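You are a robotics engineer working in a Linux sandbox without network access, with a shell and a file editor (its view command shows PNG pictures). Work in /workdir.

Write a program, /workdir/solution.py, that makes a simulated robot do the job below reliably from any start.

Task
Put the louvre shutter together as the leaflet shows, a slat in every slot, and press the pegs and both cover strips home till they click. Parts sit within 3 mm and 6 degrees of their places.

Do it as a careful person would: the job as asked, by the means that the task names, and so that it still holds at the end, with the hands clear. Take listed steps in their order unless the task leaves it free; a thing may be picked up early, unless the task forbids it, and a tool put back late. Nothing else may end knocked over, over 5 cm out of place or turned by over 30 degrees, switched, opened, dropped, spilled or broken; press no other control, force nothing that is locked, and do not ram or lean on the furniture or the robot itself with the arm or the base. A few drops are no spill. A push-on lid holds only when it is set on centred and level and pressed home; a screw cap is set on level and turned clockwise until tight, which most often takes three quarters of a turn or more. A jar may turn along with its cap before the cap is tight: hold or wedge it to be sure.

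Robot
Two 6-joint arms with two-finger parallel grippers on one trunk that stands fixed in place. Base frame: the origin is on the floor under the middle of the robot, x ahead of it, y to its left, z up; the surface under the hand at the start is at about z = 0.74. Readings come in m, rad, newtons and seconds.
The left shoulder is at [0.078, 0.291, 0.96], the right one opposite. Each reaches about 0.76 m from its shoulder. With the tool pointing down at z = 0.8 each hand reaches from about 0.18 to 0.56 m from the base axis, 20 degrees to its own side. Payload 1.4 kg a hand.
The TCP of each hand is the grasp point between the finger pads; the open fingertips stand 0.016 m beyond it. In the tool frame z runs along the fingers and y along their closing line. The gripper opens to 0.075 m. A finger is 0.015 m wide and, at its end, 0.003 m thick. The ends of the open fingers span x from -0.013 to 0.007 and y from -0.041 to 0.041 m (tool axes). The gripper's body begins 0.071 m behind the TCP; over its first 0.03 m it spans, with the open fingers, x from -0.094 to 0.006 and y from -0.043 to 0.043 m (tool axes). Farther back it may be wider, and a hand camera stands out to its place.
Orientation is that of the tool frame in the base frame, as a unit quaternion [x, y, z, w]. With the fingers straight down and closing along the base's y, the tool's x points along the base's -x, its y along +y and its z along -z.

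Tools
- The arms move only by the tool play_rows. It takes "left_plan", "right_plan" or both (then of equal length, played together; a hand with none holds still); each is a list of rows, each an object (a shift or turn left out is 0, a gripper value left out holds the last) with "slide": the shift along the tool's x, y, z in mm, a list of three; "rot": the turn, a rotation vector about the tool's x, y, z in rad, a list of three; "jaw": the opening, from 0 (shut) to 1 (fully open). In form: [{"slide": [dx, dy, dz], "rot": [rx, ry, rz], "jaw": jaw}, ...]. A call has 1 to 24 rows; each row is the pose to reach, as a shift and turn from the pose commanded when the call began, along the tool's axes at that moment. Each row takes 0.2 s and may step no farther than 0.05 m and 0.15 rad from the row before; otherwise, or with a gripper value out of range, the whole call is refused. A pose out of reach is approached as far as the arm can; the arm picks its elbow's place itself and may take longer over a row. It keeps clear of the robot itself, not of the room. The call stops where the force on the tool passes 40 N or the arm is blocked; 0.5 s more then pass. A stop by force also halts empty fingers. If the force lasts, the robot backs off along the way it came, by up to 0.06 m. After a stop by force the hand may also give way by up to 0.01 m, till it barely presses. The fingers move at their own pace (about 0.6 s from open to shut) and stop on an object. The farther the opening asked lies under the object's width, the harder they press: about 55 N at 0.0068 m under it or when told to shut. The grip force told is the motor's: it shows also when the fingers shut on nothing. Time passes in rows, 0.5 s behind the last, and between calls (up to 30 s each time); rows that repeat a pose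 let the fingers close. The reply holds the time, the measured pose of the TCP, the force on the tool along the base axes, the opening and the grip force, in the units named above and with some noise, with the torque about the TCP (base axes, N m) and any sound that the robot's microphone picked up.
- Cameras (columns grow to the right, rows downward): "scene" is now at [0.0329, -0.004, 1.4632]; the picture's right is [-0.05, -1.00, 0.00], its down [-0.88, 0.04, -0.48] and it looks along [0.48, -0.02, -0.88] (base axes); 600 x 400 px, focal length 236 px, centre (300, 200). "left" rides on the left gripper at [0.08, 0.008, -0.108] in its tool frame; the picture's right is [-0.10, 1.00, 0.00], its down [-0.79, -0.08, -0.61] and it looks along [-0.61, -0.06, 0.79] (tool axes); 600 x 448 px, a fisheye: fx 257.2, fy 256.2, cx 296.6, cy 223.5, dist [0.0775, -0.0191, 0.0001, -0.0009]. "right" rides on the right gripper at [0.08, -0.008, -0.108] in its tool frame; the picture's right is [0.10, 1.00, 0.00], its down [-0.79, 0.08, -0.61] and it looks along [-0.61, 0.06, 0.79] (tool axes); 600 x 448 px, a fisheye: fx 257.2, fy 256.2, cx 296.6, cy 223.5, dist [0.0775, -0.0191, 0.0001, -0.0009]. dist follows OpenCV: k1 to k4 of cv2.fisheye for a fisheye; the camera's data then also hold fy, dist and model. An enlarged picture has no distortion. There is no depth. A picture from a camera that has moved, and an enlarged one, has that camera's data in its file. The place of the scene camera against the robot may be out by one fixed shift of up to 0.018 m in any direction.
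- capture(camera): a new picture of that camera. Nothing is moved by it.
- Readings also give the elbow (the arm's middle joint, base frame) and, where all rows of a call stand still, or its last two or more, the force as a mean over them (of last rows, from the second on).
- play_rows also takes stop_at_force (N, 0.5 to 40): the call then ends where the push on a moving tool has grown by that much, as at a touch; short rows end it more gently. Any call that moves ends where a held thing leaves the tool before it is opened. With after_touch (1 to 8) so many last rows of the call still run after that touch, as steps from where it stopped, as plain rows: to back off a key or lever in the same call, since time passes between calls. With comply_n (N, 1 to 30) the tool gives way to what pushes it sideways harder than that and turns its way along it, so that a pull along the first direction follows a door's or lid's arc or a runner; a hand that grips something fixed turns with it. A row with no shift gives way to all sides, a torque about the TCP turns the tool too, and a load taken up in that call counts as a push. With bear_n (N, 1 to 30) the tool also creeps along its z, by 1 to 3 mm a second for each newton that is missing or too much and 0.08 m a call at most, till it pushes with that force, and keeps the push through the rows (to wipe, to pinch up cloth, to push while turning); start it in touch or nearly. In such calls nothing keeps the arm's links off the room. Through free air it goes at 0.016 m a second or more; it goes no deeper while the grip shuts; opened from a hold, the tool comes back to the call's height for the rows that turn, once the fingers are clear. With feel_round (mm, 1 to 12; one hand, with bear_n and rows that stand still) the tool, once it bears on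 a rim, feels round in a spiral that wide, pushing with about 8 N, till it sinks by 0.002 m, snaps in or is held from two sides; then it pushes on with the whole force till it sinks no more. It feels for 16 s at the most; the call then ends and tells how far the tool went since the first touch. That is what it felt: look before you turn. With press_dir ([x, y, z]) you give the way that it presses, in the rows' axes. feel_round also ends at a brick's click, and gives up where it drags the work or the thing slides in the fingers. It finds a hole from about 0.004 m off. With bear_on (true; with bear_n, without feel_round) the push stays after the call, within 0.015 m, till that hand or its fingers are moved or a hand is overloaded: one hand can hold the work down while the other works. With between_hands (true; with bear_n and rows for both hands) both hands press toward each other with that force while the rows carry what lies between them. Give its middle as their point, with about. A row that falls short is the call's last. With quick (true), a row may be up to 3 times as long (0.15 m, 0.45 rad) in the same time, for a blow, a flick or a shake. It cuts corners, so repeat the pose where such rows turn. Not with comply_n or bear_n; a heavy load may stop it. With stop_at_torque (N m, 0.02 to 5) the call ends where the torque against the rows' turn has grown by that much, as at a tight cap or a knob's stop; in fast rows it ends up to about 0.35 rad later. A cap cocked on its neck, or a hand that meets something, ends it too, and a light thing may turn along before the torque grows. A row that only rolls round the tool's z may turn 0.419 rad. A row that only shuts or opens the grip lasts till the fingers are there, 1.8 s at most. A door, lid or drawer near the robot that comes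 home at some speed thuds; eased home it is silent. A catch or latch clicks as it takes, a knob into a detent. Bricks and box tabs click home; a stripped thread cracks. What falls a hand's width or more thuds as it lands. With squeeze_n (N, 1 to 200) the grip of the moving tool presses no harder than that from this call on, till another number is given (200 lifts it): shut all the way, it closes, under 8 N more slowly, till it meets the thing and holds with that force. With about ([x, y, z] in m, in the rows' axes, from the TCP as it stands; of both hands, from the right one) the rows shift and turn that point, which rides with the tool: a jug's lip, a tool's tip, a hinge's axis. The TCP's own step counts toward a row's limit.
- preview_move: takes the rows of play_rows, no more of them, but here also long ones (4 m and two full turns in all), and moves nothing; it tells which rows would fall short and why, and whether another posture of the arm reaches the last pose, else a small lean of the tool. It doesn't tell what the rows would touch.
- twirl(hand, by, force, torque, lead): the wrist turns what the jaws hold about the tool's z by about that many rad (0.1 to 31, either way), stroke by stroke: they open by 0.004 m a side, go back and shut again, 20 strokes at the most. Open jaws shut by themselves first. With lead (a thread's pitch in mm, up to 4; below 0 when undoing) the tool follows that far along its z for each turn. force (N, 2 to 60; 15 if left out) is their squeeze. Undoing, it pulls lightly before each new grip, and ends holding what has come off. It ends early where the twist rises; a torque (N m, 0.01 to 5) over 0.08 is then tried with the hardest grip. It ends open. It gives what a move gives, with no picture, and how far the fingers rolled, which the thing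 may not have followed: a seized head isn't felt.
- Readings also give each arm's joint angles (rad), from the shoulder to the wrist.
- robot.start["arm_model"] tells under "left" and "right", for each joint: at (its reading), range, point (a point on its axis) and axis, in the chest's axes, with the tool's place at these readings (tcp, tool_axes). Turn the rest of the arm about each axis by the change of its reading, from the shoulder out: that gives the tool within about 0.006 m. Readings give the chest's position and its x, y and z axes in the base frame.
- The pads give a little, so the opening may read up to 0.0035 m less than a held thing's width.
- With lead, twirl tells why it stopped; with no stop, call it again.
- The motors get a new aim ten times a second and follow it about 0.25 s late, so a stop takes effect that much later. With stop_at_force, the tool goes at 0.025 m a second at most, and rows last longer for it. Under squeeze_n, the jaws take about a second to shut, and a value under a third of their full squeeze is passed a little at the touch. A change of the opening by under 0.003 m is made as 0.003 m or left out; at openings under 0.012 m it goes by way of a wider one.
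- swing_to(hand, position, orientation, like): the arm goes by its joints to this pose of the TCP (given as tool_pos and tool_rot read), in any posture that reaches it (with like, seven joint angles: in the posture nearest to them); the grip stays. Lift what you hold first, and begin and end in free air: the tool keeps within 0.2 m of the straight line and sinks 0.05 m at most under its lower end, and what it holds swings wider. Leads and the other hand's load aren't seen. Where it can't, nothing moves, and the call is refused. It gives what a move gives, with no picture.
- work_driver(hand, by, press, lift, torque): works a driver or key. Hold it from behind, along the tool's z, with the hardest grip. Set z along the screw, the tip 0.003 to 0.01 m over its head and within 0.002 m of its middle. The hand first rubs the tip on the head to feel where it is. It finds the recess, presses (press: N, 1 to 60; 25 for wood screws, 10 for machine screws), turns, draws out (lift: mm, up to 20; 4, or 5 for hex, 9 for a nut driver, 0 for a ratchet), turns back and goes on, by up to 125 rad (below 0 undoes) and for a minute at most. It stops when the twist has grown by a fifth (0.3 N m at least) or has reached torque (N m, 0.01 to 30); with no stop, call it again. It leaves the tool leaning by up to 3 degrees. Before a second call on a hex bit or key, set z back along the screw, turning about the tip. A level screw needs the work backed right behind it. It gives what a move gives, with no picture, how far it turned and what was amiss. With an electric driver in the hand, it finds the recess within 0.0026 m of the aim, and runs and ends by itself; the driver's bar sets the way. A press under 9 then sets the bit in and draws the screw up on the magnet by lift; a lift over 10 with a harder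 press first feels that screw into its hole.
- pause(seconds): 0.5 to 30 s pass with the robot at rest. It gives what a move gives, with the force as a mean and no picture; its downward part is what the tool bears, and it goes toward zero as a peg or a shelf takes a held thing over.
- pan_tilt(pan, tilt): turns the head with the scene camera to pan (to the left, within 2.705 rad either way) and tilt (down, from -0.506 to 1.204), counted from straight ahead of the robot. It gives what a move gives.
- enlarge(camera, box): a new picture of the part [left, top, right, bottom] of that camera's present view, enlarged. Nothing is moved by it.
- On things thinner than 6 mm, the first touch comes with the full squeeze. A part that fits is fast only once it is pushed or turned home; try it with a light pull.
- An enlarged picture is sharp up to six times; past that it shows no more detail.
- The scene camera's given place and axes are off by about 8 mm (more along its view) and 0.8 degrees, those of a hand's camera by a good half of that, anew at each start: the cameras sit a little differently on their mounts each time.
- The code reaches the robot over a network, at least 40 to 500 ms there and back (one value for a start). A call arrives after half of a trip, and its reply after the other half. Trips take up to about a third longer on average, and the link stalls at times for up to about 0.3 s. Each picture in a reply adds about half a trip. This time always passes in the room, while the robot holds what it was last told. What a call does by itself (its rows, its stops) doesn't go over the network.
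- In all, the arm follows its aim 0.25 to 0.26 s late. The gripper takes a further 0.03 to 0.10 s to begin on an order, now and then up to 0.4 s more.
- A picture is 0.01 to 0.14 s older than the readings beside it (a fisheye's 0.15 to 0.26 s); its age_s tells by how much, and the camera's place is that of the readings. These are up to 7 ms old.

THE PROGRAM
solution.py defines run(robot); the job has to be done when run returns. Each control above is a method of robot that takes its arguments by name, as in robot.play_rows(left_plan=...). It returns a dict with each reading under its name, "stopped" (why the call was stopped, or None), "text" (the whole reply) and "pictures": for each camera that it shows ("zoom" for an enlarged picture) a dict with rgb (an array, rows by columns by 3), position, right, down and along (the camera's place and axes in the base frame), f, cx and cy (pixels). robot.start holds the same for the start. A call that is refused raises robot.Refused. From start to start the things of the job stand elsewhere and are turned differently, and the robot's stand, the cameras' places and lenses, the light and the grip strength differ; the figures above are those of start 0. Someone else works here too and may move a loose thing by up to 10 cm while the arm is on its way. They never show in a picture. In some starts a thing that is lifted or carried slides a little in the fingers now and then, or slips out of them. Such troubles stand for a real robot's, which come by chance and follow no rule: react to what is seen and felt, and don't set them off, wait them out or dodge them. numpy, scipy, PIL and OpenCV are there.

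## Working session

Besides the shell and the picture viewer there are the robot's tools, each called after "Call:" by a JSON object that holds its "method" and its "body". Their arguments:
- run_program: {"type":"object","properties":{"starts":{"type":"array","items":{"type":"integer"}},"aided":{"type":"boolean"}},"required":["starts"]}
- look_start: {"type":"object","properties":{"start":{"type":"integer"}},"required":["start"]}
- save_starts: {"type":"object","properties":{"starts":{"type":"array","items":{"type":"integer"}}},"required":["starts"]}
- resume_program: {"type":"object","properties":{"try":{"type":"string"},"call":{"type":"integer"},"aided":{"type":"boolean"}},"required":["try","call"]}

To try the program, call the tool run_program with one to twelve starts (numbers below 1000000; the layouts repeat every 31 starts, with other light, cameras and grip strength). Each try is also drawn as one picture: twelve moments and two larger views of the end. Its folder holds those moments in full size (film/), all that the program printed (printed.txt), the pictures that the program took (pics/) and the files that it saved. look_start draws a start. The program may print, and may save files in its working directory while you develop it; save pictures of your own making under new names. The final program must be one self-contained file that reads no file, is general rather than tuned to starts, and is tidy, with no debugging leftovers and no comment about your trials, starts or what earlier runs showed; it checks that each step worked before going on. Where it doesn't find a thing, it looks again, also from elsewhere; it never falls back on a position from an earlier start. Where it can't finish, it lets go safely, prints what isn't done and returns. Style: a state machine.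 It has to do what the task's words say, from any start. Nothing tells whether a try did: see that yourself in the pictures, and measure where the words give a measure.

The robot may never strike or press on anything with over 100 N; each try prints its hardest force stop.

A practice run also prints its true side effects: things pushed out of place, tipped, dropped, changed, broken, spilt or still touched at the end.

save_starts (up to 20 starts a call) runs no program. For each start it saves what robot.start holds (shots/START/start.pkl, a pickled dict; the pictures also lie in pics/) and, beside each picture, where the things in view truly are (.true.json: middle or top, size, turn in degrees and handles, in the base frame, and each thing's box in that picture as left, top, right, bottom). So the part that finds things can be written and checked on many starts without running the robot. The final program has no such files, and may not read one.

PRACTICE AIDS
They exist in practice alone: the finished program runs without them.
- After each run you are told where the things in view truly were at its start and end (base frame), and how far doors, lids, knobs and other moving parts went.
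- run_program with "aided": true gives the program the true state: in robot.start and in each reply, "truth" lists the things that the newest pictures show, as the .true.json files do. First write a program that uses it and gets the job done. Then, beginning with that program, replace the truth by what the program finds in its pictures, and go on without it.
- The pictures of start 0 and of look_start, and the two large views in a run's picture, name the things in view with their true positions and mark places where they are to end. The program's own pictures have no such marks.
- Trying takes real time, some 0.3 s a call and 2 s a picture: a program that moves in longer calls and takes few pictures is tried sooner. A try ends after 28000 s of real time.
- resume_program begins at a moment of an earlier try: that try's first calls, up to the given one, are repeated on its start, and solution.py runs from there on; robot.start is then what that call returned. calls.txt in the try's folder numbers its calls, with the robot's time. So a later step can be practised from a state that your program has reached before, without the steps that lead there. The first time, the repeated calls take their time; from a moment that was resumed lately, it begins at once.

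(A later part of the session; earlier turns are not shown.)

```bash
cd /workdir; cat src/a_geom.py src/b_parts.py
```

```text
"""Puts the louvre shutter together: frame, pegs, slats and cover strips.

One Gaussian belief holds the errors of both arms and all cameras and the poses of all parts.
Edge fits of the parts' models to pictures keep it up to date, and a state machine (Job) works
through the leaflet's steps, looking before and after each of them.
"""
import collections
import itertools
import re

import cv2
import numpy as np
from scipy.spatial import ConvexHull
from scipy.spatial.transform import Rotation

MM = 0.001
TABLE = 0.74
EX, EY, EZ = np.eye(3)


class Setback(Exception):
    """A step did not go as planned; the state machine looks again and starts it anew."""


# ---------------------------------------------------------------- poses

def rot(vector):
    return cv2.Rodrigues(np.asarray(vector, float))[0]


def rotvec(T):
    return cv2.Rodrigues(np.ascontiguousarray(T[:3, :3]))[0].ravel()


def pose(R, p=(0, 0, 0)):
    T = np.eye(4)
    T[:3, :3], T[:3, 3] = R, p
    return T


def shift(x=0.0, y=0.0, z=0.0):
    return pose(np.eye(3), (x, y, z))


def turn(x=0.0, y=0.0, z=0.0):
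    return pose(rot((x, y, z)))


def flat(x, y, z, yaw):
    return pose(rot((0, 0, yaw)), (x, y, z))


def yaw_of(T):
    return np.arctan2(T[1, 0] - T[0, 1], T[0, 0] + T[1, 1])


def inv(T):
    return pose(T[:3, :3].T, -T[:3, :3].T @ T[:3, 3])


def apply(T, points):
    return np.asarray(points, float) @ T[:3, :3].T + T[:3, 3]


def from_twist(d):
    return pose(rot(d[3:]), d[:3])


def twist(A, B):
    """The shift and turn from pose A to pose B, in A's axes."""
    D = inv(A) @ B
    return np.r_[D[:3, 3], rotvec(D)]


def between(A, B, share):
    return A @ from_twist(share * twist(A, B))


def adjoint(T):
    R, p = T[:3, :3], T[:3, 3]
    A = np.zeros((6, 6))
    A[:3, :3] = A[3:, 3:] = R
    A[:3, 3:] = np.array([[0, -p[2], p[1]], [p[2], 0, -p[0]], [-p[1], p[0], 0]]) @ R
    return A


def norm(v):
    return np.linalg.norm(v, axis=-1)


def unit(v):
    return v / (norm(v)[..., None] + 1e-12)


def wrap(angle):
    return (angle + np.pi) % (2 * np.pi) - np.pi


# ---------------------------------------------------------------- arm kinematics

SIDE = {'left': 1, 'right': -1}
DOWN = pose(np.diag([-1.0, 1.0, -1.0]))
JOINT_MIN = np.array([-2.583, -1.536, 0.035, -1.536, 0.035, -2.059])
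JOINT_MAX = np.array([3.019, 2.059, 3.054, 1.536, 3.107, 2.059])
STIFFNESS = np.array([80.0, 80.0, 80.0, 10.0, 10.0, 10.0])
UPPER_ARM, FOREARM, FOREARM_BEND = 0.264, np.hypot(0.245, 0.06), np.arctan2(0.06, 0.245)
WRIST, TOOL_LENGTH, TOOL_OFFSET = 0.074, 0.1663, 0.044
LINK_MASSES = ((1, 1.4, (0, 0, 0.13)), (2, 1.0, (0.12, 0, 0.05)), (3, 0.45, (0, 0, -0.04)),
               (4, 0.4, (0, 0, -0.01)), (6, 0.7, (-0.04, 0, -0.1)))


def arm_base(side):
    return np.array([0.06, 0.3 * side, 0.96])


def chain(side, q):
    """The poses of the six links and of the tool."""
    steps = (pose(rot((0, 0, -side * q[0])), arm_base(side)),
             pose(rot((0, q[1], 0)), (0.02, 0, 0)),
             pose(rot((0, q[2] - np.pi / 2, 0)), (0, 0, UPPER_ARM)),
             pose(rot((0, q[3] - np.pi / 2, 0)), (0.245, 0, 0.06)),
             pose(rot((side * (q[4] - np.pi / 2), 0, 0)), (0, 0, -WRIST)),
             turn(z=side * q[5]),
             shift(-TOOL_OFFSET, 0, -TOOL_LENGTH) @ DOWN)
    return list(itertools.accumulate(steps, np.matmul))


def forward(side, q):
    return chain(side, q)[-1]


def joint_twists(side, links, point=(0, 0, 0)):
    """6 x 6: the speed of `point` and the turn of the tool for each joint."""
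    local = (-side * EZ, EY, EY, EY, side * EX, side * EZ)
    axes = np.array([T[:3, :3] @ a for T, a in zip(links, local)])
    arms = np.asarray(point) - np.array([T[:3, 3] for T in links[:6]])
    return np.c_[np.cross(axes, arms), axes].T


def gravity_torques(side, links):
    torques = np.zeros(6)
    for link, mass, centre in LINK_MASSES:
        lift = joint_twists(side, links, apply(links[link], centre))[2]
        torques[:link + 1] -= 9.81 * mass * lift[:link + 1]
    return torques


def inverse(side, T):
    """Joint angles for tool poses (..., 4, 4); NaN where the arm is too short."""
    x, z = T[..., :3, 0], T[..., :3, 2]
    w = T[..., :3, 3] - TOOL_OFFSET * x - TOOL_LENGTH * z - arm_base(side)
    azimuth = np.arctan2(w[..., 1], w[..., 0])
    c, s = np.cos(azimuth), np.sin(azimuth)
    roll = np.arcsin(np.clip(c * z[..., 1] - s * z[..., 0], -1, 1))
    pitch = np.arctan2(-(c * z[..., 0] + s * z[..., 1]), -z[..., 2])
    r = np.hypot(w[..., 0], w[..., 1]) - 0.02 + WRIST * np.sin(pitch)
    h = w[..., 2] + WRIST * np.cos(pitch)
    cosine = (r * r + h * h - UPPER_ARM ** 2 - FOREARM ** 2) / (2 * UPPER_ARM * FOREARM)
    bend = np.arccos(np.where(np.abs(cosine) <= 1, cosine, np.nan))
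    q1 = np.arctan2(r, h) - np.arctan2(FOREARM * np.sin(bend), UPPER_ARM + FOREARM * np.cos(bend))
    q2 = bend + FOREARM_BEND
    out, across = -(c * x[..., 0] + s * x[..., 1]), s * x[..., 0] - c * x[..., 1]
    ahead = np.cos(pitch) * out + np.sin(pitch) * x[..., 2]
    up = np.sin(pitch) * out - np.cos(pitch) * x[..., 2]
    spin = np.arctan2(np.cos(roll) * across + np.sin(roll) * up, ahead)
    return np.stack([-side * azimuth, q1, q2, pitch + np.pi - q1 - q2,
                     np.pi / 2 + side * roll, side * spin], -1)


def leeway(q):
    """How far joint angles are from their limits and from a stretched elbow; below 0 if out of reach."""
    room = np.minimum(q - JOINT_MIN, JOINT_MAX - q).min(-1)
    return np.nan_to_num(np.minimum(room, (q[..., 2] - FOREARM_BEND) / 3), nan=-1.0)


# ---------------------------------------------------------------- models of the parts

SLOT_X = -87.57 * MM + 25 * MM * np.arange(9)
SLOT_SLANT = np.radians(40)
RAIL_X, STILE_Y, PEG_Y, PIN_X, PIN_Y = 137 * MM, 78 * MM, 74 * MM, 85 * MM, 73 * MM
OPENING, FINGERTIP = 75 * MM, 16 * MM
LIGHT_ON_DARK, PALE_ON_DARK, DARK_ON_LIGHT = (1.0, -0.5, 0.0), (0.6, 0.1, 0.0), (0.0, -1.0, 0.0)


def corners(low, high):
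    return np.array(list(itertools.product(*zip(low, high))), float)


def block(half, chamfer=0.0, centre=(0, 0, 0)):
    """The corners of a box, with all its edges chamfered."""
    half = np.asarray(half, float)
    sizes = [half - chamfer * (1 - axis) for axis in np.eye(3)] if chamfer else [half]
    return np.vstack([corners(-size, size) for size in sizes]) + centre


def rod(rings, centre=(0, 0, 0), sides=16):
    """The corners of an upright round rod, from (radius, height) pairs."""
    angles = np.arange(sides) * 2 * np.pi / sides
    return np.array([(r * np.cos(a), r * np.sin(a), z) for r, z in rings for a in angles]) + centre


class Shape:
    """Convex pieces that hide things, and points on the edges that a camera sees.

    An edge point has a place, a tangent, a direction into its face, that face's normal and the
    normal of the face beyond the edge.
    """

    def __init__(self, half, colour=LIGHT_ON_DARK, step=3 * MM):
        self.half, self.colour, self.step = np.asarray(half, float), np.float32(colour), step
        self.pieces, self.vertices, self.edges = [], np.zeros((0, 3)), np.zeros((0, 5, 3))

    def rim(self):
        """Points round the middle of the shape's box."""
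        along = np.linspace(-self.half[0], self.half[0], 2 + int(self.half[0] / (14 * MM)))
        return np.array([(x, y, 0) for x in along for y in (-self.half[1], self.half[1])])

    def hull(self):
        """Points along the long edges of the shape's box."""
        return np.vstack([self.rim() + side * self.half[2] * EZ for side in (-1, 1)])

    def add_edge(self, a, b, face, beyond):
        a, b = np.asarray(a, float), np.asarray(b, float)
        length, tangent = norm(b - a), unit(b - a)
        inward = np.cross(face, tangent)
        inward *= -np.sign(inward @ beyond)
        count, margin = max(3, round(length / self.step)), min(MM, length / 8)
        places = margin + (np.arange(count) + 0.5) / count * (length - 2 * margin)
        rows = [(a + s * tangent, tangent, inward, face, beyond) for s in places]
        self.edges = np.concatenate([self.edges, rows])

    def add_piece(self, points, edges=True, shortest=2.5 * MM):
        hull = ConvexHull(points)
        self.pieces.append(np.unique(hull.equations.round(7) + 0.0, axis=0))
        self.vertices = np.vstack([self.vertices, points[hull.vertices]])
        for i, neighbours in enumerate(hull.neighbors if edges else ()):
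            for k, j in enumerate(neighbours):
                a, b = points[np.delete(hull.simplices[i], k)]
                face, beyond = hull.equations[i, :3], hull.equations[j, :3]
                if face @ beyond < 0.999 and norm(b - a) > shortest:
                    self.add_edge(a, b, face, beyond)
        return self

    def add_hole(self, centre, radius):
        out = rod([(1, 0)], sides=12)
        rows = [(centre + radius * u, np.cross(EZ, u), u, EZ, -u) for u in out]
        self.edges = np.concatenate([self.edges, rows])

    def drop_edges(self, unwanted):
        self.edges = self.edges[~unwanted(*(self.edges[:, 0].T / MM))]


def stile_shape(side):
    """The slots face -side along y and run down toward -x."""
    shape = Shape(np.array([155, 18, 16]) * MM)
    shape.add_piece(block(shape.half))
    shape.drop_edges(lambda x, y, z: (z > 15.9) & (y * side < -17.9)
                     & (np.abs(x[:, None] - SLOT_X / MM).min(1) < 5.4))
    top, mouth, back, width = 16 * MM, -18 * MM * side, -10 * MM * side, 4.4 * MM
    for x in SLOT_X:
        shape.add_edge((x - width, back, top), (x + width, back, top), EZ, -side * EY)
        for s in (-1, 1):
            shape.add_edge((x + s * width, mouth, top), (x + s * width, back, top), EZ, -s * EX)
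    for s in (-1, 1):
        shape.add_hole((s * RAIL_X, (PEG_Y - STILE_Y) * side, top), 4.2 * MM)
        shape.add_hole((s * PIN_X, (PIN_Y - STILE_Y) * side, top), 3.25 * MM)
    return shape


def rail_shape():
    """Its length lies along x."""
    shape = Shape(np.array([86, 18, 16]) * MM)
    shape.add_piece(block(np.array([60, 18, 16]) * MM))
    for s in (-1, 1):
        tenon = np.vstack([block(np.array([12, 12, 5]) * MM, centre=(s * 72 * MM, 0, 0)),
                           block(np.array([13, 10, 3]) * MM, centre=(s * 73 * MM, 0, 0))])
        shape.add_piece(tenon, shortest=4 * MM)
        shape.add_hole((s * PEG_Y, 0, 5 * MM), 4.3 * MM)
    shape.drop_edges(lambda x, y, z: (np.abs(np.abs(x) - 60) < 0.1) & (np.abs(y) < 12.1) & (np.abs(z) < 5.1))
    return shape


def slat_shape():
    """Its length lies along x and its thickness along y."""
    shape = Shape(np.array([67, 3, 16]) * MM, PALE_ON_DARK)
    return shape.add_piece(block(shape.half, 1.5 * MM))


def peg_shape():
    shape = Shape(np.array([4, 4, 20.5]) * MM, DARK_ON_LIGHT, 2 * MM)
    rings = np.array([(2.5, -20.5), (4, -16.5), (4, 20.5)]) * MM
    return shape.add_piece(rod(rings), shortest=MM)


def strip_shape():
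    shape = Shape(np.array([117, 13, 5]) * MM, (1.0, -0.7, 0.0))
    return shape.add_piece(block(shape.half, 0.9 * MM))


def stand_shape(half, solid=False):
    shape = Shape(np.array(half) * MM, (1.0, -1.0, 0.0))
    return shape.add_piece(block(shape.half)) if solid else shape


FINGER_FRONT = 6 * MM
FINGER_LEVELS = np.array([(16, -4.9, 1.7), (12, -9.2, 2.4), (0, -19.4, 4.5), (-11.5, -26.4, 6.6),
                          (-20, -32, 9.9), (-40, -44, 18.5), (-66, -58, 24)]) * MM  # z, rear x, thickness


def finger_shape(side):
    """Its pad lies in the plane y = 0 and faces -side; the other axes are the tool's."""
    shape = Shape(np.zeros(3))
    for levels in (FINGER_LEVELS[:4], FINGER_LEVELS[3:]):
        shape.add_piece(np.array([(x, side * y, z) for z, rear, thick in levels
                                  for x in (FINGER_FRONT, rear) for y in (0, thick)]), edges=False)
    return shape


def open_jaws_shape():
    """The outline of the fully open fingers, as their own camera sees it."""
    shape = Shape(np.zeros(3), DARK_ON_LIGHT, 0.7 * MM)
    for s in (-1, 1):
        pad = s * OPENING / 2
        outer = [(FINGER_FRONT, pad + s * thick, z) for z, _, thick in FINGER_LEVELS[:6]]
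        rear = [(x, pad, z) for z, x, _ in FINGER_LEVELS[:5]]
        shape.add_edge((FINGER_FRONT, pad, FINGERTIP), rear[0], -s * EY, EZ)
        for line, face, beyond in ((outer, EX, s * EY), (rear, -s * EY, -EX)):
            for a, b in zip(line, line[1:]):
                shape.add_edge(a, b, face, beyond)
    return shape


def palm_shape():
    shape = Shape(np.zeros(3))
    shape.add_piece(corners((-0.094, -0.05, -0.11), (0.01, 0.05, -0.064)), edges=False)
    shape.add_piece(corners((0.0, -0.022, -0.14), (0.11, 0.022, -0.1)), edges=False)
    return shape.add_piece(corners((-0.085, -0.04, -0.2), (0.0, 0.04, -0.11)), edges=False)


def link_shapes():
    """Rough boxes round the upper arm, the forearm and the wrist, by the number of their link."""
    boxes = {1: ((-0.04, -0.05, -0.04), (0.04, 0.05, 0.3)), 2: ((-0.04, -0.05, -0.04), (0.28, 0.05, 0.1)),
             3: ((-0.04, -0.05, -0.11), (0.08, 0.05, 0.04))}
    return {link: Shape(np.zeros(3)).add_piece(corners(*box), edges=False) for link, box in boxes.items()}


def hand_spheres():
    """Spheres round a hand, with a margin: centre, radius, and the side of the finger that carries it."""
    fingers = [(x, s * thick, z, 1.5 * MM, s) for z, rear, thick in FINGER_LEVELS[[0, 2, 4, 5]]
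               for x in np.linspace(rear, FINGER_FRONT, 3) for s in (-1, 1)]
    palm = [(x, y, -0.088, 0.027, 0) for x in (-0.077, -0.011) for y in (-0.028, 0.028)]
    rest = [(0.085, 0, -0.118, 0.028, 0), (0.04, 0, -0.125, 0.02, 0),
            (-0.044, 0, -0.115, 0.05, 0), (-0.044, 0, -0.175, 0.055, 0)]
    return np.array(fingers + palm + rest)


def box_distance(points, T, half):
    d = np.abs((points - T[:3, 3]) @ T[:3, :3]) - half
    return norm(np.maximum(d, 0)) + np.minimum(d.max(-1), 0)


# ---------------------------------------------------------------- ways to hold the parts

HALF_TURN = turn(z=np.pi)
SPHERES = hand_spheres()


class Grasps:
    """Tool poses on a part: as the fingers close (`taken`) and once the pads have squared it up (`held`).

    `turns` are the part's symmetries.
    """

    def __init__(self, shape, rows, turns):
        body = SPHERES[SPHERES[:, 4] == 0]
        rows = [row for row in rows
                if (box_distance(apply(row[0], body[:, :3]), np.eye(4), shape.half) > body[:, 3]).all()]
        self.taken, self.held, self.opening, self.roll, self.cost = map(np.array, zip(*rows))
        self.turns = np.array(turns)


def tip_grasp(x, z, pitch, roll=0.0):
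    """The tool pose whose lowest fingertip corner lies at (x, z) on a part."""
    corner = 0.5 * MM + 3 * MM * np.clip(-2 * pitch, -1, 1)
    return (shift(x, 0, z + 4 * MM * abs(np.sin(pitch))) @ turn(x=roll) @ DOWN @ turn(y=pitch)
            @ shift(-corner, 0, -FINGERTIP))


def bar_grasps(shape, places, symmetric):
    rows = []
    for x, pitch, roll, flip in itertools.product(np.array(places) * MM, (0, -0.25, 0.25, -0.5, -0.7),
                                                  (0, -0.2, 0.2, -0.38, 0.38), (0,) if symmetric else (0, np.pi)):
        lean = turn(z=flip) @ shift(z=(8 + 19 * abs(roll)) * MM) @ DOWN @ turn(y=pitch)
        rows.append((shift(x) @ turn(x=roll) @ lean, shift(x) @ lean, (48 + 20 * abs(roll)) * MM, roll,
                     70 * x * x + 1.5 * pitch * pitch + 4 * abs(roll)))
    return Grasps(shape, rows, [np.eye(4), HALF_TURN][:1 + symmetric])


def slat_grasps(shape):
    rows = [(tip_grasp(0, 5 * MM, pitch, roll), tip_grasp(0, 5 * MM, pitch), (20 + 10 * abs(roll)) * MM, roll,
             2 * abs(pitch) + 3 * abs(roll))
            for pitch in (0, -0.2, 0.2, -0.4) for roll in np.arange(-7, 8) / 10]
    return Grasps(shape, rows, [np.eye(4), HALF_TURN])


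def peg_grasps(shape):
    tools = {pitch: tip_grasp(0, 12.5 * MM, pitch) for pitch in (0, -0.2, -0.35, -0.5, -0.62)}
    rows = [(T, T, 20 * MM, 0, 3 * pitch * pitch) for pitch, T in tools.items()]
    return Grasps(shape, rows, [turn(z=yaw) for yaw in np.arange(18) * np.pi / 9])


def strip_grasps(shape):
    rows = [(tip_grasp(x, -2.5 * MM, pitch),) * 2 + (38 * MM, 0, 15 * abs(x) + 2 * pitch * pitch)
            for x in np.array([0, -30, 30, -60, 60, -85, 85]) * MM for pitch in (0, -0.2, 0.2, -0.35, -0.5, -0.62)]
    return Grasps(shape, rows, [np.eye(4), HALF_TURN])
```

```bash
cd /workdir; cat src/c_vision.py src/d_search.py
```

```text
# ---------------------------------------------------------------- the belief

class Belief:
    """A joint Gaussian over the errors of all its members (arms, cameras, parts)."""

    def __init__(self):
        self.cov, self.members = np.zeros((0, 0)), []

    def enrol(self, member, sigma):
        member.at = slice(len(self.cov), len(self.cov) + len(sigma))
        self.cov = np.pad(self.cov, (0, len(sigma)))
        self.members.append(member)
        self.widen(member.at, sigma)

    def widen(self, at, sigma, keep=1.0):
        """Keeps a share of what is known of some errors and adds new doubt to them."""
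        keep = np.broadcast_to(keep, len(sigma))
        self.cov[at] *= keep[:, None]
        self.cov[:, at] *= keep
        self.cov[at, at] += np.diag(np.square(sigma))

    def update(self, H, residual):
        """A Kalman update with measurements of unit variance."""
        gain = np.linalg.solve(H @ self.cov @ H.T + np.eye(len(H)), H @ self.cov).T
        error = gain @ residual
        self.cov = self.cov - gain @ H @ self.cov
        self.cov = (self.cov + self.cov.T) / 2
        for member in self.members:
            member.correct(error[member.at])


class Body:
    """Something rigid, with an uncertain pose on its parent (None: the room)."""

    def __init__(self, belief, T, sigma, parent=None, shape=None, name=''):
        self.belief, self.T, self.parent, self.shape, self.name = belief, T.copy(), parent, shape, name
        belief.enrol(self, sigma)

    def world(self):
        return self.T if self.parent is None else self.parent.world() @ self.T

    def jacobian(self):
        J = np.zeros((6, len(self.belief.cov))) if self.parent is None else self.parent.jacobian()
        J[:, self.at] += adjoint(self.world())
        return J

    def correct(self, error):
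        self.T = self.T @ from_twist(error)

    def put(self, parent, T, sigma):
        self.parent, self.T = parent, T.copy()
        self.belief.widen(self.at, sigma, 0.0)

    def doubt(self, sigma):
        self.belief.widen(self.at, sigma)

    def rides_on(self, other):
        return self.parent is other or (isinstance(self.parent, Body) and self.parent.rides_on(other))


def on_plane(distance, angle):
    """The doubt about something that lies flat."""
    return np.array([distance, distance, 0.1 * MM, 0.001, 0.001, angle])


class ArmModel:
    """Where a tool truly is, given the joint readings.

    The errors are the arm's seat, joint offsets, sag under gravity and slack that changes as it moves.
    """
    SEAT, OFFSET, SAG, SLACK = (slice(6 * i, 6 * i + 6) for i in range(4))
    SLACK_SIGMA = np.array([1.3, 1.0, 1.0, 2.5, 2.2, 2.5]) * MM

    def __init__(self, belief, side, q):
        self.belief, self.side, self.error = belief, side, np.zeros(24)
        self.error[self.SAG] = np.array([0, 0.7, 1.5, 3.5, 0.5, 0]) * MM
        sigma = np.r_[15, 15, 10, 12, 12, 15, 15, 15, 20, 35, 25, 25, 0, 0.6, 1, 3, 3, 0] * MM
        belief.enrol(self, np.r_[sigma, self.SLACK_SIGMA])
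        self.q = q
        self.read(q)

    def read(self, q):
        keep = np.exp(-np.abs(q - self.q) / np.array([0.04, 0.2, 0.2, 0.15, 0.1, 0.1]))
        self.error[self.SLACK] *= keep
        self.belief.widen(slice(self.at.stop - 6, self.at.stop), self.SLACK_SIGMA * np.sqrt(1 - keep ** 2), keep)
        self.q, self.load = q, gravity_torques(self.side, chain(self.side, q))
        self.correct(0.0)

    def seat(self):
        return shift(*arm_base(self.side)) @ from_twist(self.error[self.SEAT]) @ shift(*-arm_base(self.side))

    def bias(self, load):
        return self.error[self.OFFSET] + self.error[self.SAG] * load + self.error[self.SLACK]

    def correct(self, error):
        self.error += error
        self.links = self.seat() @ np.array(chain(self.side, self.q + self.bias(self.load)))

    def world(self):
        return self.links[-1]

    def jacobian(self):
        J, joints = np.zeros((6, len(self.belief.cov))), joint_twists(self.side, self.links)
        J[:, self.at] = np.c_[adjoint(shift(*arm_base(self.side))), joints, joints * self.load, joints]
        return J

    def pose_at(self, q):
        return self.seat() @ forward(self.side, q + self.bias(self.load))

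    def rough_joints(self, T):
        """The readings that go with true tool poses (..., 4, 4), with the sag as it is now."""
        return inverse(self.side, inv(self.seat()) @ T) - self.bias(self.load)

    def joints_for(self, T):
        q = inverse(self.side, inv(self.seat()) @ T)
        if np.isnan(q).any():
            raise Setback('a pose is out of reach')
        return q - self.bias(gravity_torques(self.side, chain(self.side, q - self.bias(self.load))))


# ---------------------------------------------------------------- pictures

def camera_pose(picture):
    U, _, V = np.linalg.svd(np.c_[picture['right'], picture['down'], picture['along']])
    return pose(U @ V, picture['position'])


def sample(image, pixels):
    pixels = np.asarray(pixels, np.float32)
    return cv2.remap(image, pixels[..., 0], pixels[..., 1], cv2.INTER_LINEAR, borderMode=cv2.BORDER_REPLICATE)


class View:
    """A picture and the camera that took it."""

    def __init__(self, picture, camera):
        self.camera, self.rgb = camera, np.float32(picture['rgb'])
        self.size = np.array(self.rgb.shape[1::-1])
        self.focal = np.array([picture['f'], picture.get('fy', picture['f'])])
        self.centre = np.array([picture['cx'], picture['cy']]) - 0.5
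        self.dist = picture['dist'] if picture.get('model') == 'fisheye' else None
        self.level = max(np.percentile(self.rgb[::4, ::4, 1], 70), 40) / 120

    def lens(self, points):
        """Pixels of points given in the camera's axes."""
        if self.dist is None:
            return self.centre + self.focal * points[..., :2] / np.maximum(points[..., 2:], MM)
        radius = norm(points[..., :2])
        angle = np.arctan2(radius, points[..., 2])
        bent = angle * np.polyval(np.r_[self.dist[::-1], 1], angle ** 2)
        return self.centre + self.focal * points[..., :2] * (bent / np.maximum(radius, 1e-9))[..., None]

    def project(self, points):
        return self.lens(apply(inv(self.camera.world()), points))

    def shows(self, pixels, margin=4):
        inside = ((pixels > margin) & (pixels < self.size - 1 - margin)).all(-1)
        return inside if self.dist is None else inside & (norm(pixels - self.centre) < 1.08 * self.focal[0])

    def channel(self, colour, blur):
        return cv2.GaussianBlur(self.rgb @ colour / np.float32(self.level), (0, 0), blur)


def first_hit(eye, rays, shape, T, grow=0.0):
    """How far rays go till they enter a shape; infinite where they miss it."""
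    eye, rays = apply(inv(T), eye), rays @ T[:3, :3]
    nearest = np.full(len(rays), np.inf)
    for planes in shape.pieces:
        slope = rays @ planes[:, :3].T
        reach = (grow - planes[:, 3] - planes[:, :3] @ eye) / np.where(np.abs(slope) < 1e-9, 1e-9, slope)
        enter = np.where(slope <= -1e-9, reach, -np.inf).max(1)
        leave = np.where(slope > -1e-9, reach, np.inf).min(1)
        nearest = np.where((enter < leave) & (enter > 0), np.minimum(nearest, enter), nearest)
    return nearest


class Fit:
    """The pose of a body that lays its edges on those of a picture."""
    FLOOR = np.array([0.15, 0.15, 0.15, 1.5, 1.5, 1.5]) * MM
    CONTRAST = 6.0

    def __init__(self, view, body, others):
        self.view, self.body = view, body
        self.start = inv(view.camera.world()) @ body.world()
        self.H = adjoint(inv(body.world())) @ (body.jacobian() - view.camera.jacobian())
        self.cov = self.H @ body.belief.cov @ self.H.T + np.diag(self.FLOOR ** 2) / 100
        self.others = [(shape, inv(body.world()) @ T, grow, alike) for shape, T, grow, alike in others]
        self.image = view.channel(body.shape.colour, 0.6)
        self.offset, self.info, self.score, self.count = np.zeros(6), np.zeros((6, 6)), 0.0, 0
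        self.edges = self.visible_edges(self.offset)

    def visible_edges(self, offset):
        shape, T = self.body.shape, self.start @ from_twist(offset)
        eye, up = inv(T)[:3, 3], self.body.world()[2, :3]
        place, _, _, face, beyond = shape.edges.transpose(1, 0, 2)
        rays = unit(place - eye)
        outline = (rays * beyond).sum(1) > 0.0
        lit = ((face - beyond) @ up > 0.6) & (self.body.name not in ('peg', 'strip'))
        seen = apply(T, place)
        edges = shape.edges[((rays * face).sum(1) < -0.02) & (outline | lit) & (seen[:, 2] > 0)
                            & self.view.shows(self.view.lens(seen))]
        place, tangent, inward = edges[:, :3].transpose(1, 0, 2)
        rays, distance = unit(place - eye), norm(place - eye)
        outward = unit(np.cross(rays, tangent))
        outward *= -np.sign((outward * inward).sum(1))[:, None]
        past = unit(rays + outward * 2 / self.view.focal[0])
        keep = first_hit(eye, rays, shape, np.eye(4)) > distance - 2 * MM
        for other, U, grow, alike in self.others:
            keep &= first_hit(eye, rays, other, U, grow) > distance + grow
            if alike:
                keep &= np.isinf(first_hit(eye, past, other, U))
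        return edges[keep]

    def project(self, offset):
        """Pixels of the edge points, their normals toward the face, and their change with the offset."""
        T = self.start @ from_twist(offset)
        place, tangent, inward = self.edges[:, :3].transpose(1, 0, 2)
        pixels = self.view.lens(apply(T, place))
        G = np.stack([self.view.lens(apply(T, place + 1e-5 * e)) - pixels for e in np.eye(3)], -1) / 1e-5
        normals = unit(np.einsum('nij,nj->ni', G, tangent)) @ [[0, 1], [-1, 0]]
        normals *= np.sign(np.einsum('ni,nij,nj->n', normals, G, inward))[:, None]
        return pixels, normals, np.concatenate([G, np.cross(place[:, None], G)], -1)

    def guesses(self, count=3):
        """Likely offsets, from scoring many draws on ever sharper pictures."""
        pixels, normals, J = (a[::len(self.edges) // 150 + 1] for a in self.project(np.zeros(6)))
        values, vectors = np.linalg.eigh(self.cov)
        root = vectors * np.sqrt(np.maximum(values, 0))
        moves = (J @ root).reshape(-1, 6)
        values, vectors = np.linalg.eigh(moves.T @ moves / len(pixels))
        root, moves, spread = root @ vectors, moves @ vectors, np.sqrt(np.maximum(values, 1e-9))
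        if spread.max() < 1.2:
            return [np.zeros(6)]
        random = np.random.default_rng(0)
        best, jitter = np.zeros((1, 6)), np.full(6, 1.4)
        for blur in np.geomspace(max(spread.max() / 5, 1.5), 1.2, 4):
            image = self.view.channel(self.body.shape.colour, blur)
            slopes = np.dstack(np.gradient(image)[::-1]) * np.float32(blur * 2.5 / 25)
            draws = np.vstack([best, best[np.arange(2500) % len(best)] + random.normal(size=(2500, 6)) * jitter])
            seen = sample(slopes, pixels + (draws @ moves.T).reshape(len(draws), -1, 2))
            merit = np.tanh((seen * normals).sum(-1)).mean(1) - 0.004 * (draws ** 2).sum(1)
            draws, best = draws[np.argsort(-merit)[:600]], []
            while len(draws) and len(best) < 12:
                best.append(draws[0])
                draws = draws[norm((draws - draws[0]) * spread) > 1.5 * blur]
            best, jitter = np.array(best), np.minimum(0.8 * blur / spread, 0.8)
        return list(best[:count] @ root.T)

    def measure(self, pixels, normals, reach):
        """How far along the normals the picture's edges lie, and how strong they are."""
        steps = np.arange(-reach - 1.5, reach + 1.51, 0.5)
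        line = pixels[:, None] + steps[:, None] * normals[:, None]
        along = normals[:, None] @ [[0, 1], [-1, 0]]
        profile = sum(sample(self.image, line + k * along) for k in (-1, 0, 1)) / 3
        slope, steps, rows = profile[:, 4:] - profile[:, :-4], steps[2:-2], np.arange(len(pixels))
        peak = (slope[:, 1:-1] >= slope[:, :-2]) & (slope[:, 1:-1] > slope[:, 2:])
        j = 1 + np.argmax(peak * slope[:, 1:-1] * np.exp(-0.5 * (steps[1:-1] / reach) ** 2), 1)
        a, b, c = slope[rows, j - 1], slope[rows, j], slope[rows, j + 1]
        where = steps[j] + 0.25 * np.clip((a - c) / np.minimum(a - 2 * b + c, -1e-6), -2, 2)
        return where, np.where(peak[rows, j - 1] & (b > self.CONTRAST), b, 0.0)

    def refine(self, offset):
        """Fits the offset, along with how much too fat the picture shows the body."""
        prior, fat = np.linalg.inv(self.cov), 0.0
        self.edges = self.visible_edges(offset)
        if len(self.edges) < 8:
            return 0.0, offset, np.zeros((6, 6)), np.zeros(6), self.edges
        coarse = max(1.0, 0.3 * MM * self.view.focal[0] / norm(self.start[:3, 3]))
        for reach in np.array([4, 3, 2, 2]) * coarse:
            pixels, normals, J = self.project(offset)
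            J = np.einsum('ni,nij->nj', normals, J)
            where, strength = self.measure(pixels, normals, reach)
            target = where + J @ offset
            for _ in range(3):
                miss = target - J @ offset - fat
                weight = np.minimum(strength / 20, 1) / (1 + (2.5 * miss / reach) ** 2) ** 2 * (3 / reach) ** 2
                share = weight / (weight.sum() + 4 / coarse ** 2)
                spare = (J - share @ J).T * weight
                info, pull = spare @ J, spare @ target
                offset = np.linalg.solve(info + prior, pull)
                fat = np.clip(share @ (target - J @ offset), -coarse, coarse)
        agree = (strength > 0) * np.exp(-0.5 * ((target - J @ offset - fat / 2) / (0.8 * coarse)) ** 2)
        return agree.mean() - 0.002 * offset @ prior @ offset, offset, info, pull, self.edges

    def solve(self):
        if len(self.edges) >= 8:
            results = [self.refine(guess) for guess in self.guesses()]
            self.score, self.offset, self.info, self.pull, self.edges = max(results, key=lambda r: r[0])
            self.count = len(self.edges)
        return self

    def accept(self):
        """Tells the belief what was seen, allowing for small errors that all edge points share."""
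        soften = np.linalg.inv(np.eye(6) + self.info * self.FLOOR ** 2)
        info, pull = soften @ self.info, soften @ self.pull
        values, vectors = np.linalg.eigh((info + info.T) / 2)
        root, vectors = np.sqrt(values[values > 1]), vectors[:, values > 1]
        self.body.belief.update((vectors * root).T @ self.H, vectors.T @ pull / root)


# ---------------------------------------------------------------- finding things on the bench

CELL = 2 * MM
GRID_ORIGIN, GRID_SIZE = np.array([0.1, -0.7]), (420, 650)
GRID = GRID_ORIGIN + CELL * np.dstack(np.meshgrid(*map(np.arange, GRID_SIZE)))


def top_view(views, z):
    """The pictures laid on the level plane at height z; columns run along x and rows along y."""
    points = np.dstack([GRID, np.full(GRID.shape[:2], z)])
    image, best = np.zeros(points.shape, np.float32), np.zeros(GRID.shape[:2])
    for view in views:
        pixels = view.project(points)
        merit = np.minimum(pixels, view.size - 1 - pixels).min(-1) * view.focal[0] ** 2
        image[merit > best] = sample(view.rgb, pixels)[merit > best]
        best = np.maximum(best, merit)
    return image / np.float32(views[0].level)


def cells(points):
    """Rows and columns of the grid under points."""
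    index = np.clip(np.nan_to_num((points[..., :2] - GRID_ORIGIN) / CELL + 0.5), 0, np.array(GRID_SIZE) - 1).astype(int)
    return index[..., 1], index[..., 0]


def outline(points):
    """The convex outline of points, as a polygon on the grid."""
    return cv2.convexHull(np.int32(np.round((points[:, :2] - GRID_ORIGIN) / CELL)))


def disc(radius):
    size = 2 * round(radius / CELL) + 1
    return cv2.getStructuringElement(cv2.MORPH_ELLIPSE, (size, size))


def woodiness(image):
    """Above 0 for wood, below 0 for the green that covers most of a top view's middle."""
    tint = (image[..., 0] - image[..., 1]) / (image[..., 0] + image[..., 1] + 20)
    middle = (np.abs(GRID - (0.5, -0.12)) < (0.13, 0.25)).all(-1)
    return tint - np.percentile(tint[middle], 30) - 0.055


def find_bars(image, colour, length, width, count, row=(0,)):
    """The best places (merit, x, y, yaw) in a top view for a wooden rectangle, or for a row of them side by side."""
    side = int(np.hypot(*GRID_SIZE))
    value, wood = image @ np.float32(colour), np.clip(woodiness(image) * 30, -1, 1)
    layers = np.dstack([cv2.Sobel(value, -1, 1, 0) / 80, cv2.Sobel(value, -1, 0, 1) / 80, wood])
    long, wide = round(length / CELL), max(1, round(width / CELL))
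    found = []
    for yaw in np.linspace(0, np.pi, round(0.6 * long) + 10, endpoint=False):
        back = np.c_[rot((0, 0, yaw))[:2, :2], np.zeros(2)]
        back[:, 2] = np.array(GRID_SIZE) / 2 - back[:, :2] @ (side / 2, side / 2)
        turned = cv2.warpAffine(cv2.transform(layers, rot((0, 0, -yaw))), back, (side, side),
                                flags=cv2.INTER_LINEAR | cv2.WARP_INVERSE_MAP)
        along, across, wood = cv2.split(np.clip(turned, -1, 1))
        along, across = cv2.blur(along, (1, wide)), cv2.blur(across, (long, 1))
        merit = 3 * cv2.blur(wood, (long, wide)) - 3
        for sign in (1, -1):
            merit += np.roll(cv2.dilate(sign * across, np.ones((3, 1))), sign * wide // 2, 0)
            merit += 0.7 * np.roll(cv2.dilate(sign * along, np.ones((1, 5))), sign * long // 2, 1)
        merit = cv2.GaussianBlur(sum(np.roll(merit, -round(y / CELL), 0) for y in row) / len(row) / 3.4, (0, 0), 0.8)
        for v, u in np.argwhere((merit > 0.4) & (merit >= cv2.dilate(merit, np.ones((9, 9))))):
            found.append((merit[v, u], *(GRID_ORIGIN + CELL * (back @ (u, v, 1))), yaw))
    found, best = np.array(sorted(found, reverse=True)).reshape(-1, 4), []
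    while len(found) and len(best) < count:
        best.append(found[0])
        local = (found[:, 1:3] - found[0, 1:3]) @ rot((0, 0, found[0, 3]))[:2, :2]
        found = found[(np.abs(local[:, 0]) > length / 2) | (np.abs(local[:, 1]) > max(0.8 * width, 18 * MM))]
    return best


class Bench:
    """A map of the bench without the kit: its free top, and what stands on it or beside it."""
    WALL_GAP = 25 * MM

    def __init__(self, views, known):
        image = cv2.GaussianBlur(top_view(views, TABLE), (0, 0), 0.8)
        green = np.uint8((woodiness(image) < 0) & (image[..., 1] > 1.15 * image[..., 2]))
        green = cv2.morphologyEx(cv2.morphologyEx(green, cv2.MORPH_CLOSE, disc(4 * MM)), cv2.MORPH_OPEN, disc(4 * MM))
        x, y = GRID[..., 0], GRID[..., 1]
        rows = np.abs(y[:, 0] + 0.05) < 0.3
        self.front = np.percentile(np.where(green, x, 9).min(1)[rows], 30)
        columns = (x[0] > self.front + 0.02) & (x[0] < 0.9)
        self.left_edge = np.percentile(np.where(green, y, -9).max(0)[columns], 75)
        eye, hidden = views[0].camera.world()[:3, 3], np.zeros_like(green)
        for points in known:
            cv2.fillConvexPoly(hidden, outline(eye + (points - eye) * ((TABLE - eye[2]) / (points - eye)[:, 2:])), 1)
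        on_top = (x > self.front) & (y < self.left_edge)
        other = np.uint8(on_top & ((green | cv2.dilate(hidden, disc(6 * MM))) == 0))
        other = cv2.morphologyEx(other, cv2.MORPH_OPEN, disc(6 * MM))
        tall = cv2.dilate(cv2.morphologyEx(other, cv2.MORPH_OPEN, disc(0.05)), disc(0.03)) & other
        tall = (tall > 0) & (x > 0.55) | (y > self.left_edge + self.WALL_GAP)
        self.to_low, self.to_tall, self.room = (CELL * cv2.distanceTransform(np.uint8(~taken), cv2.DIST_L2, 5)
                                                for taken in (other > 0, tall, (other > 0) | ~on_top))
```

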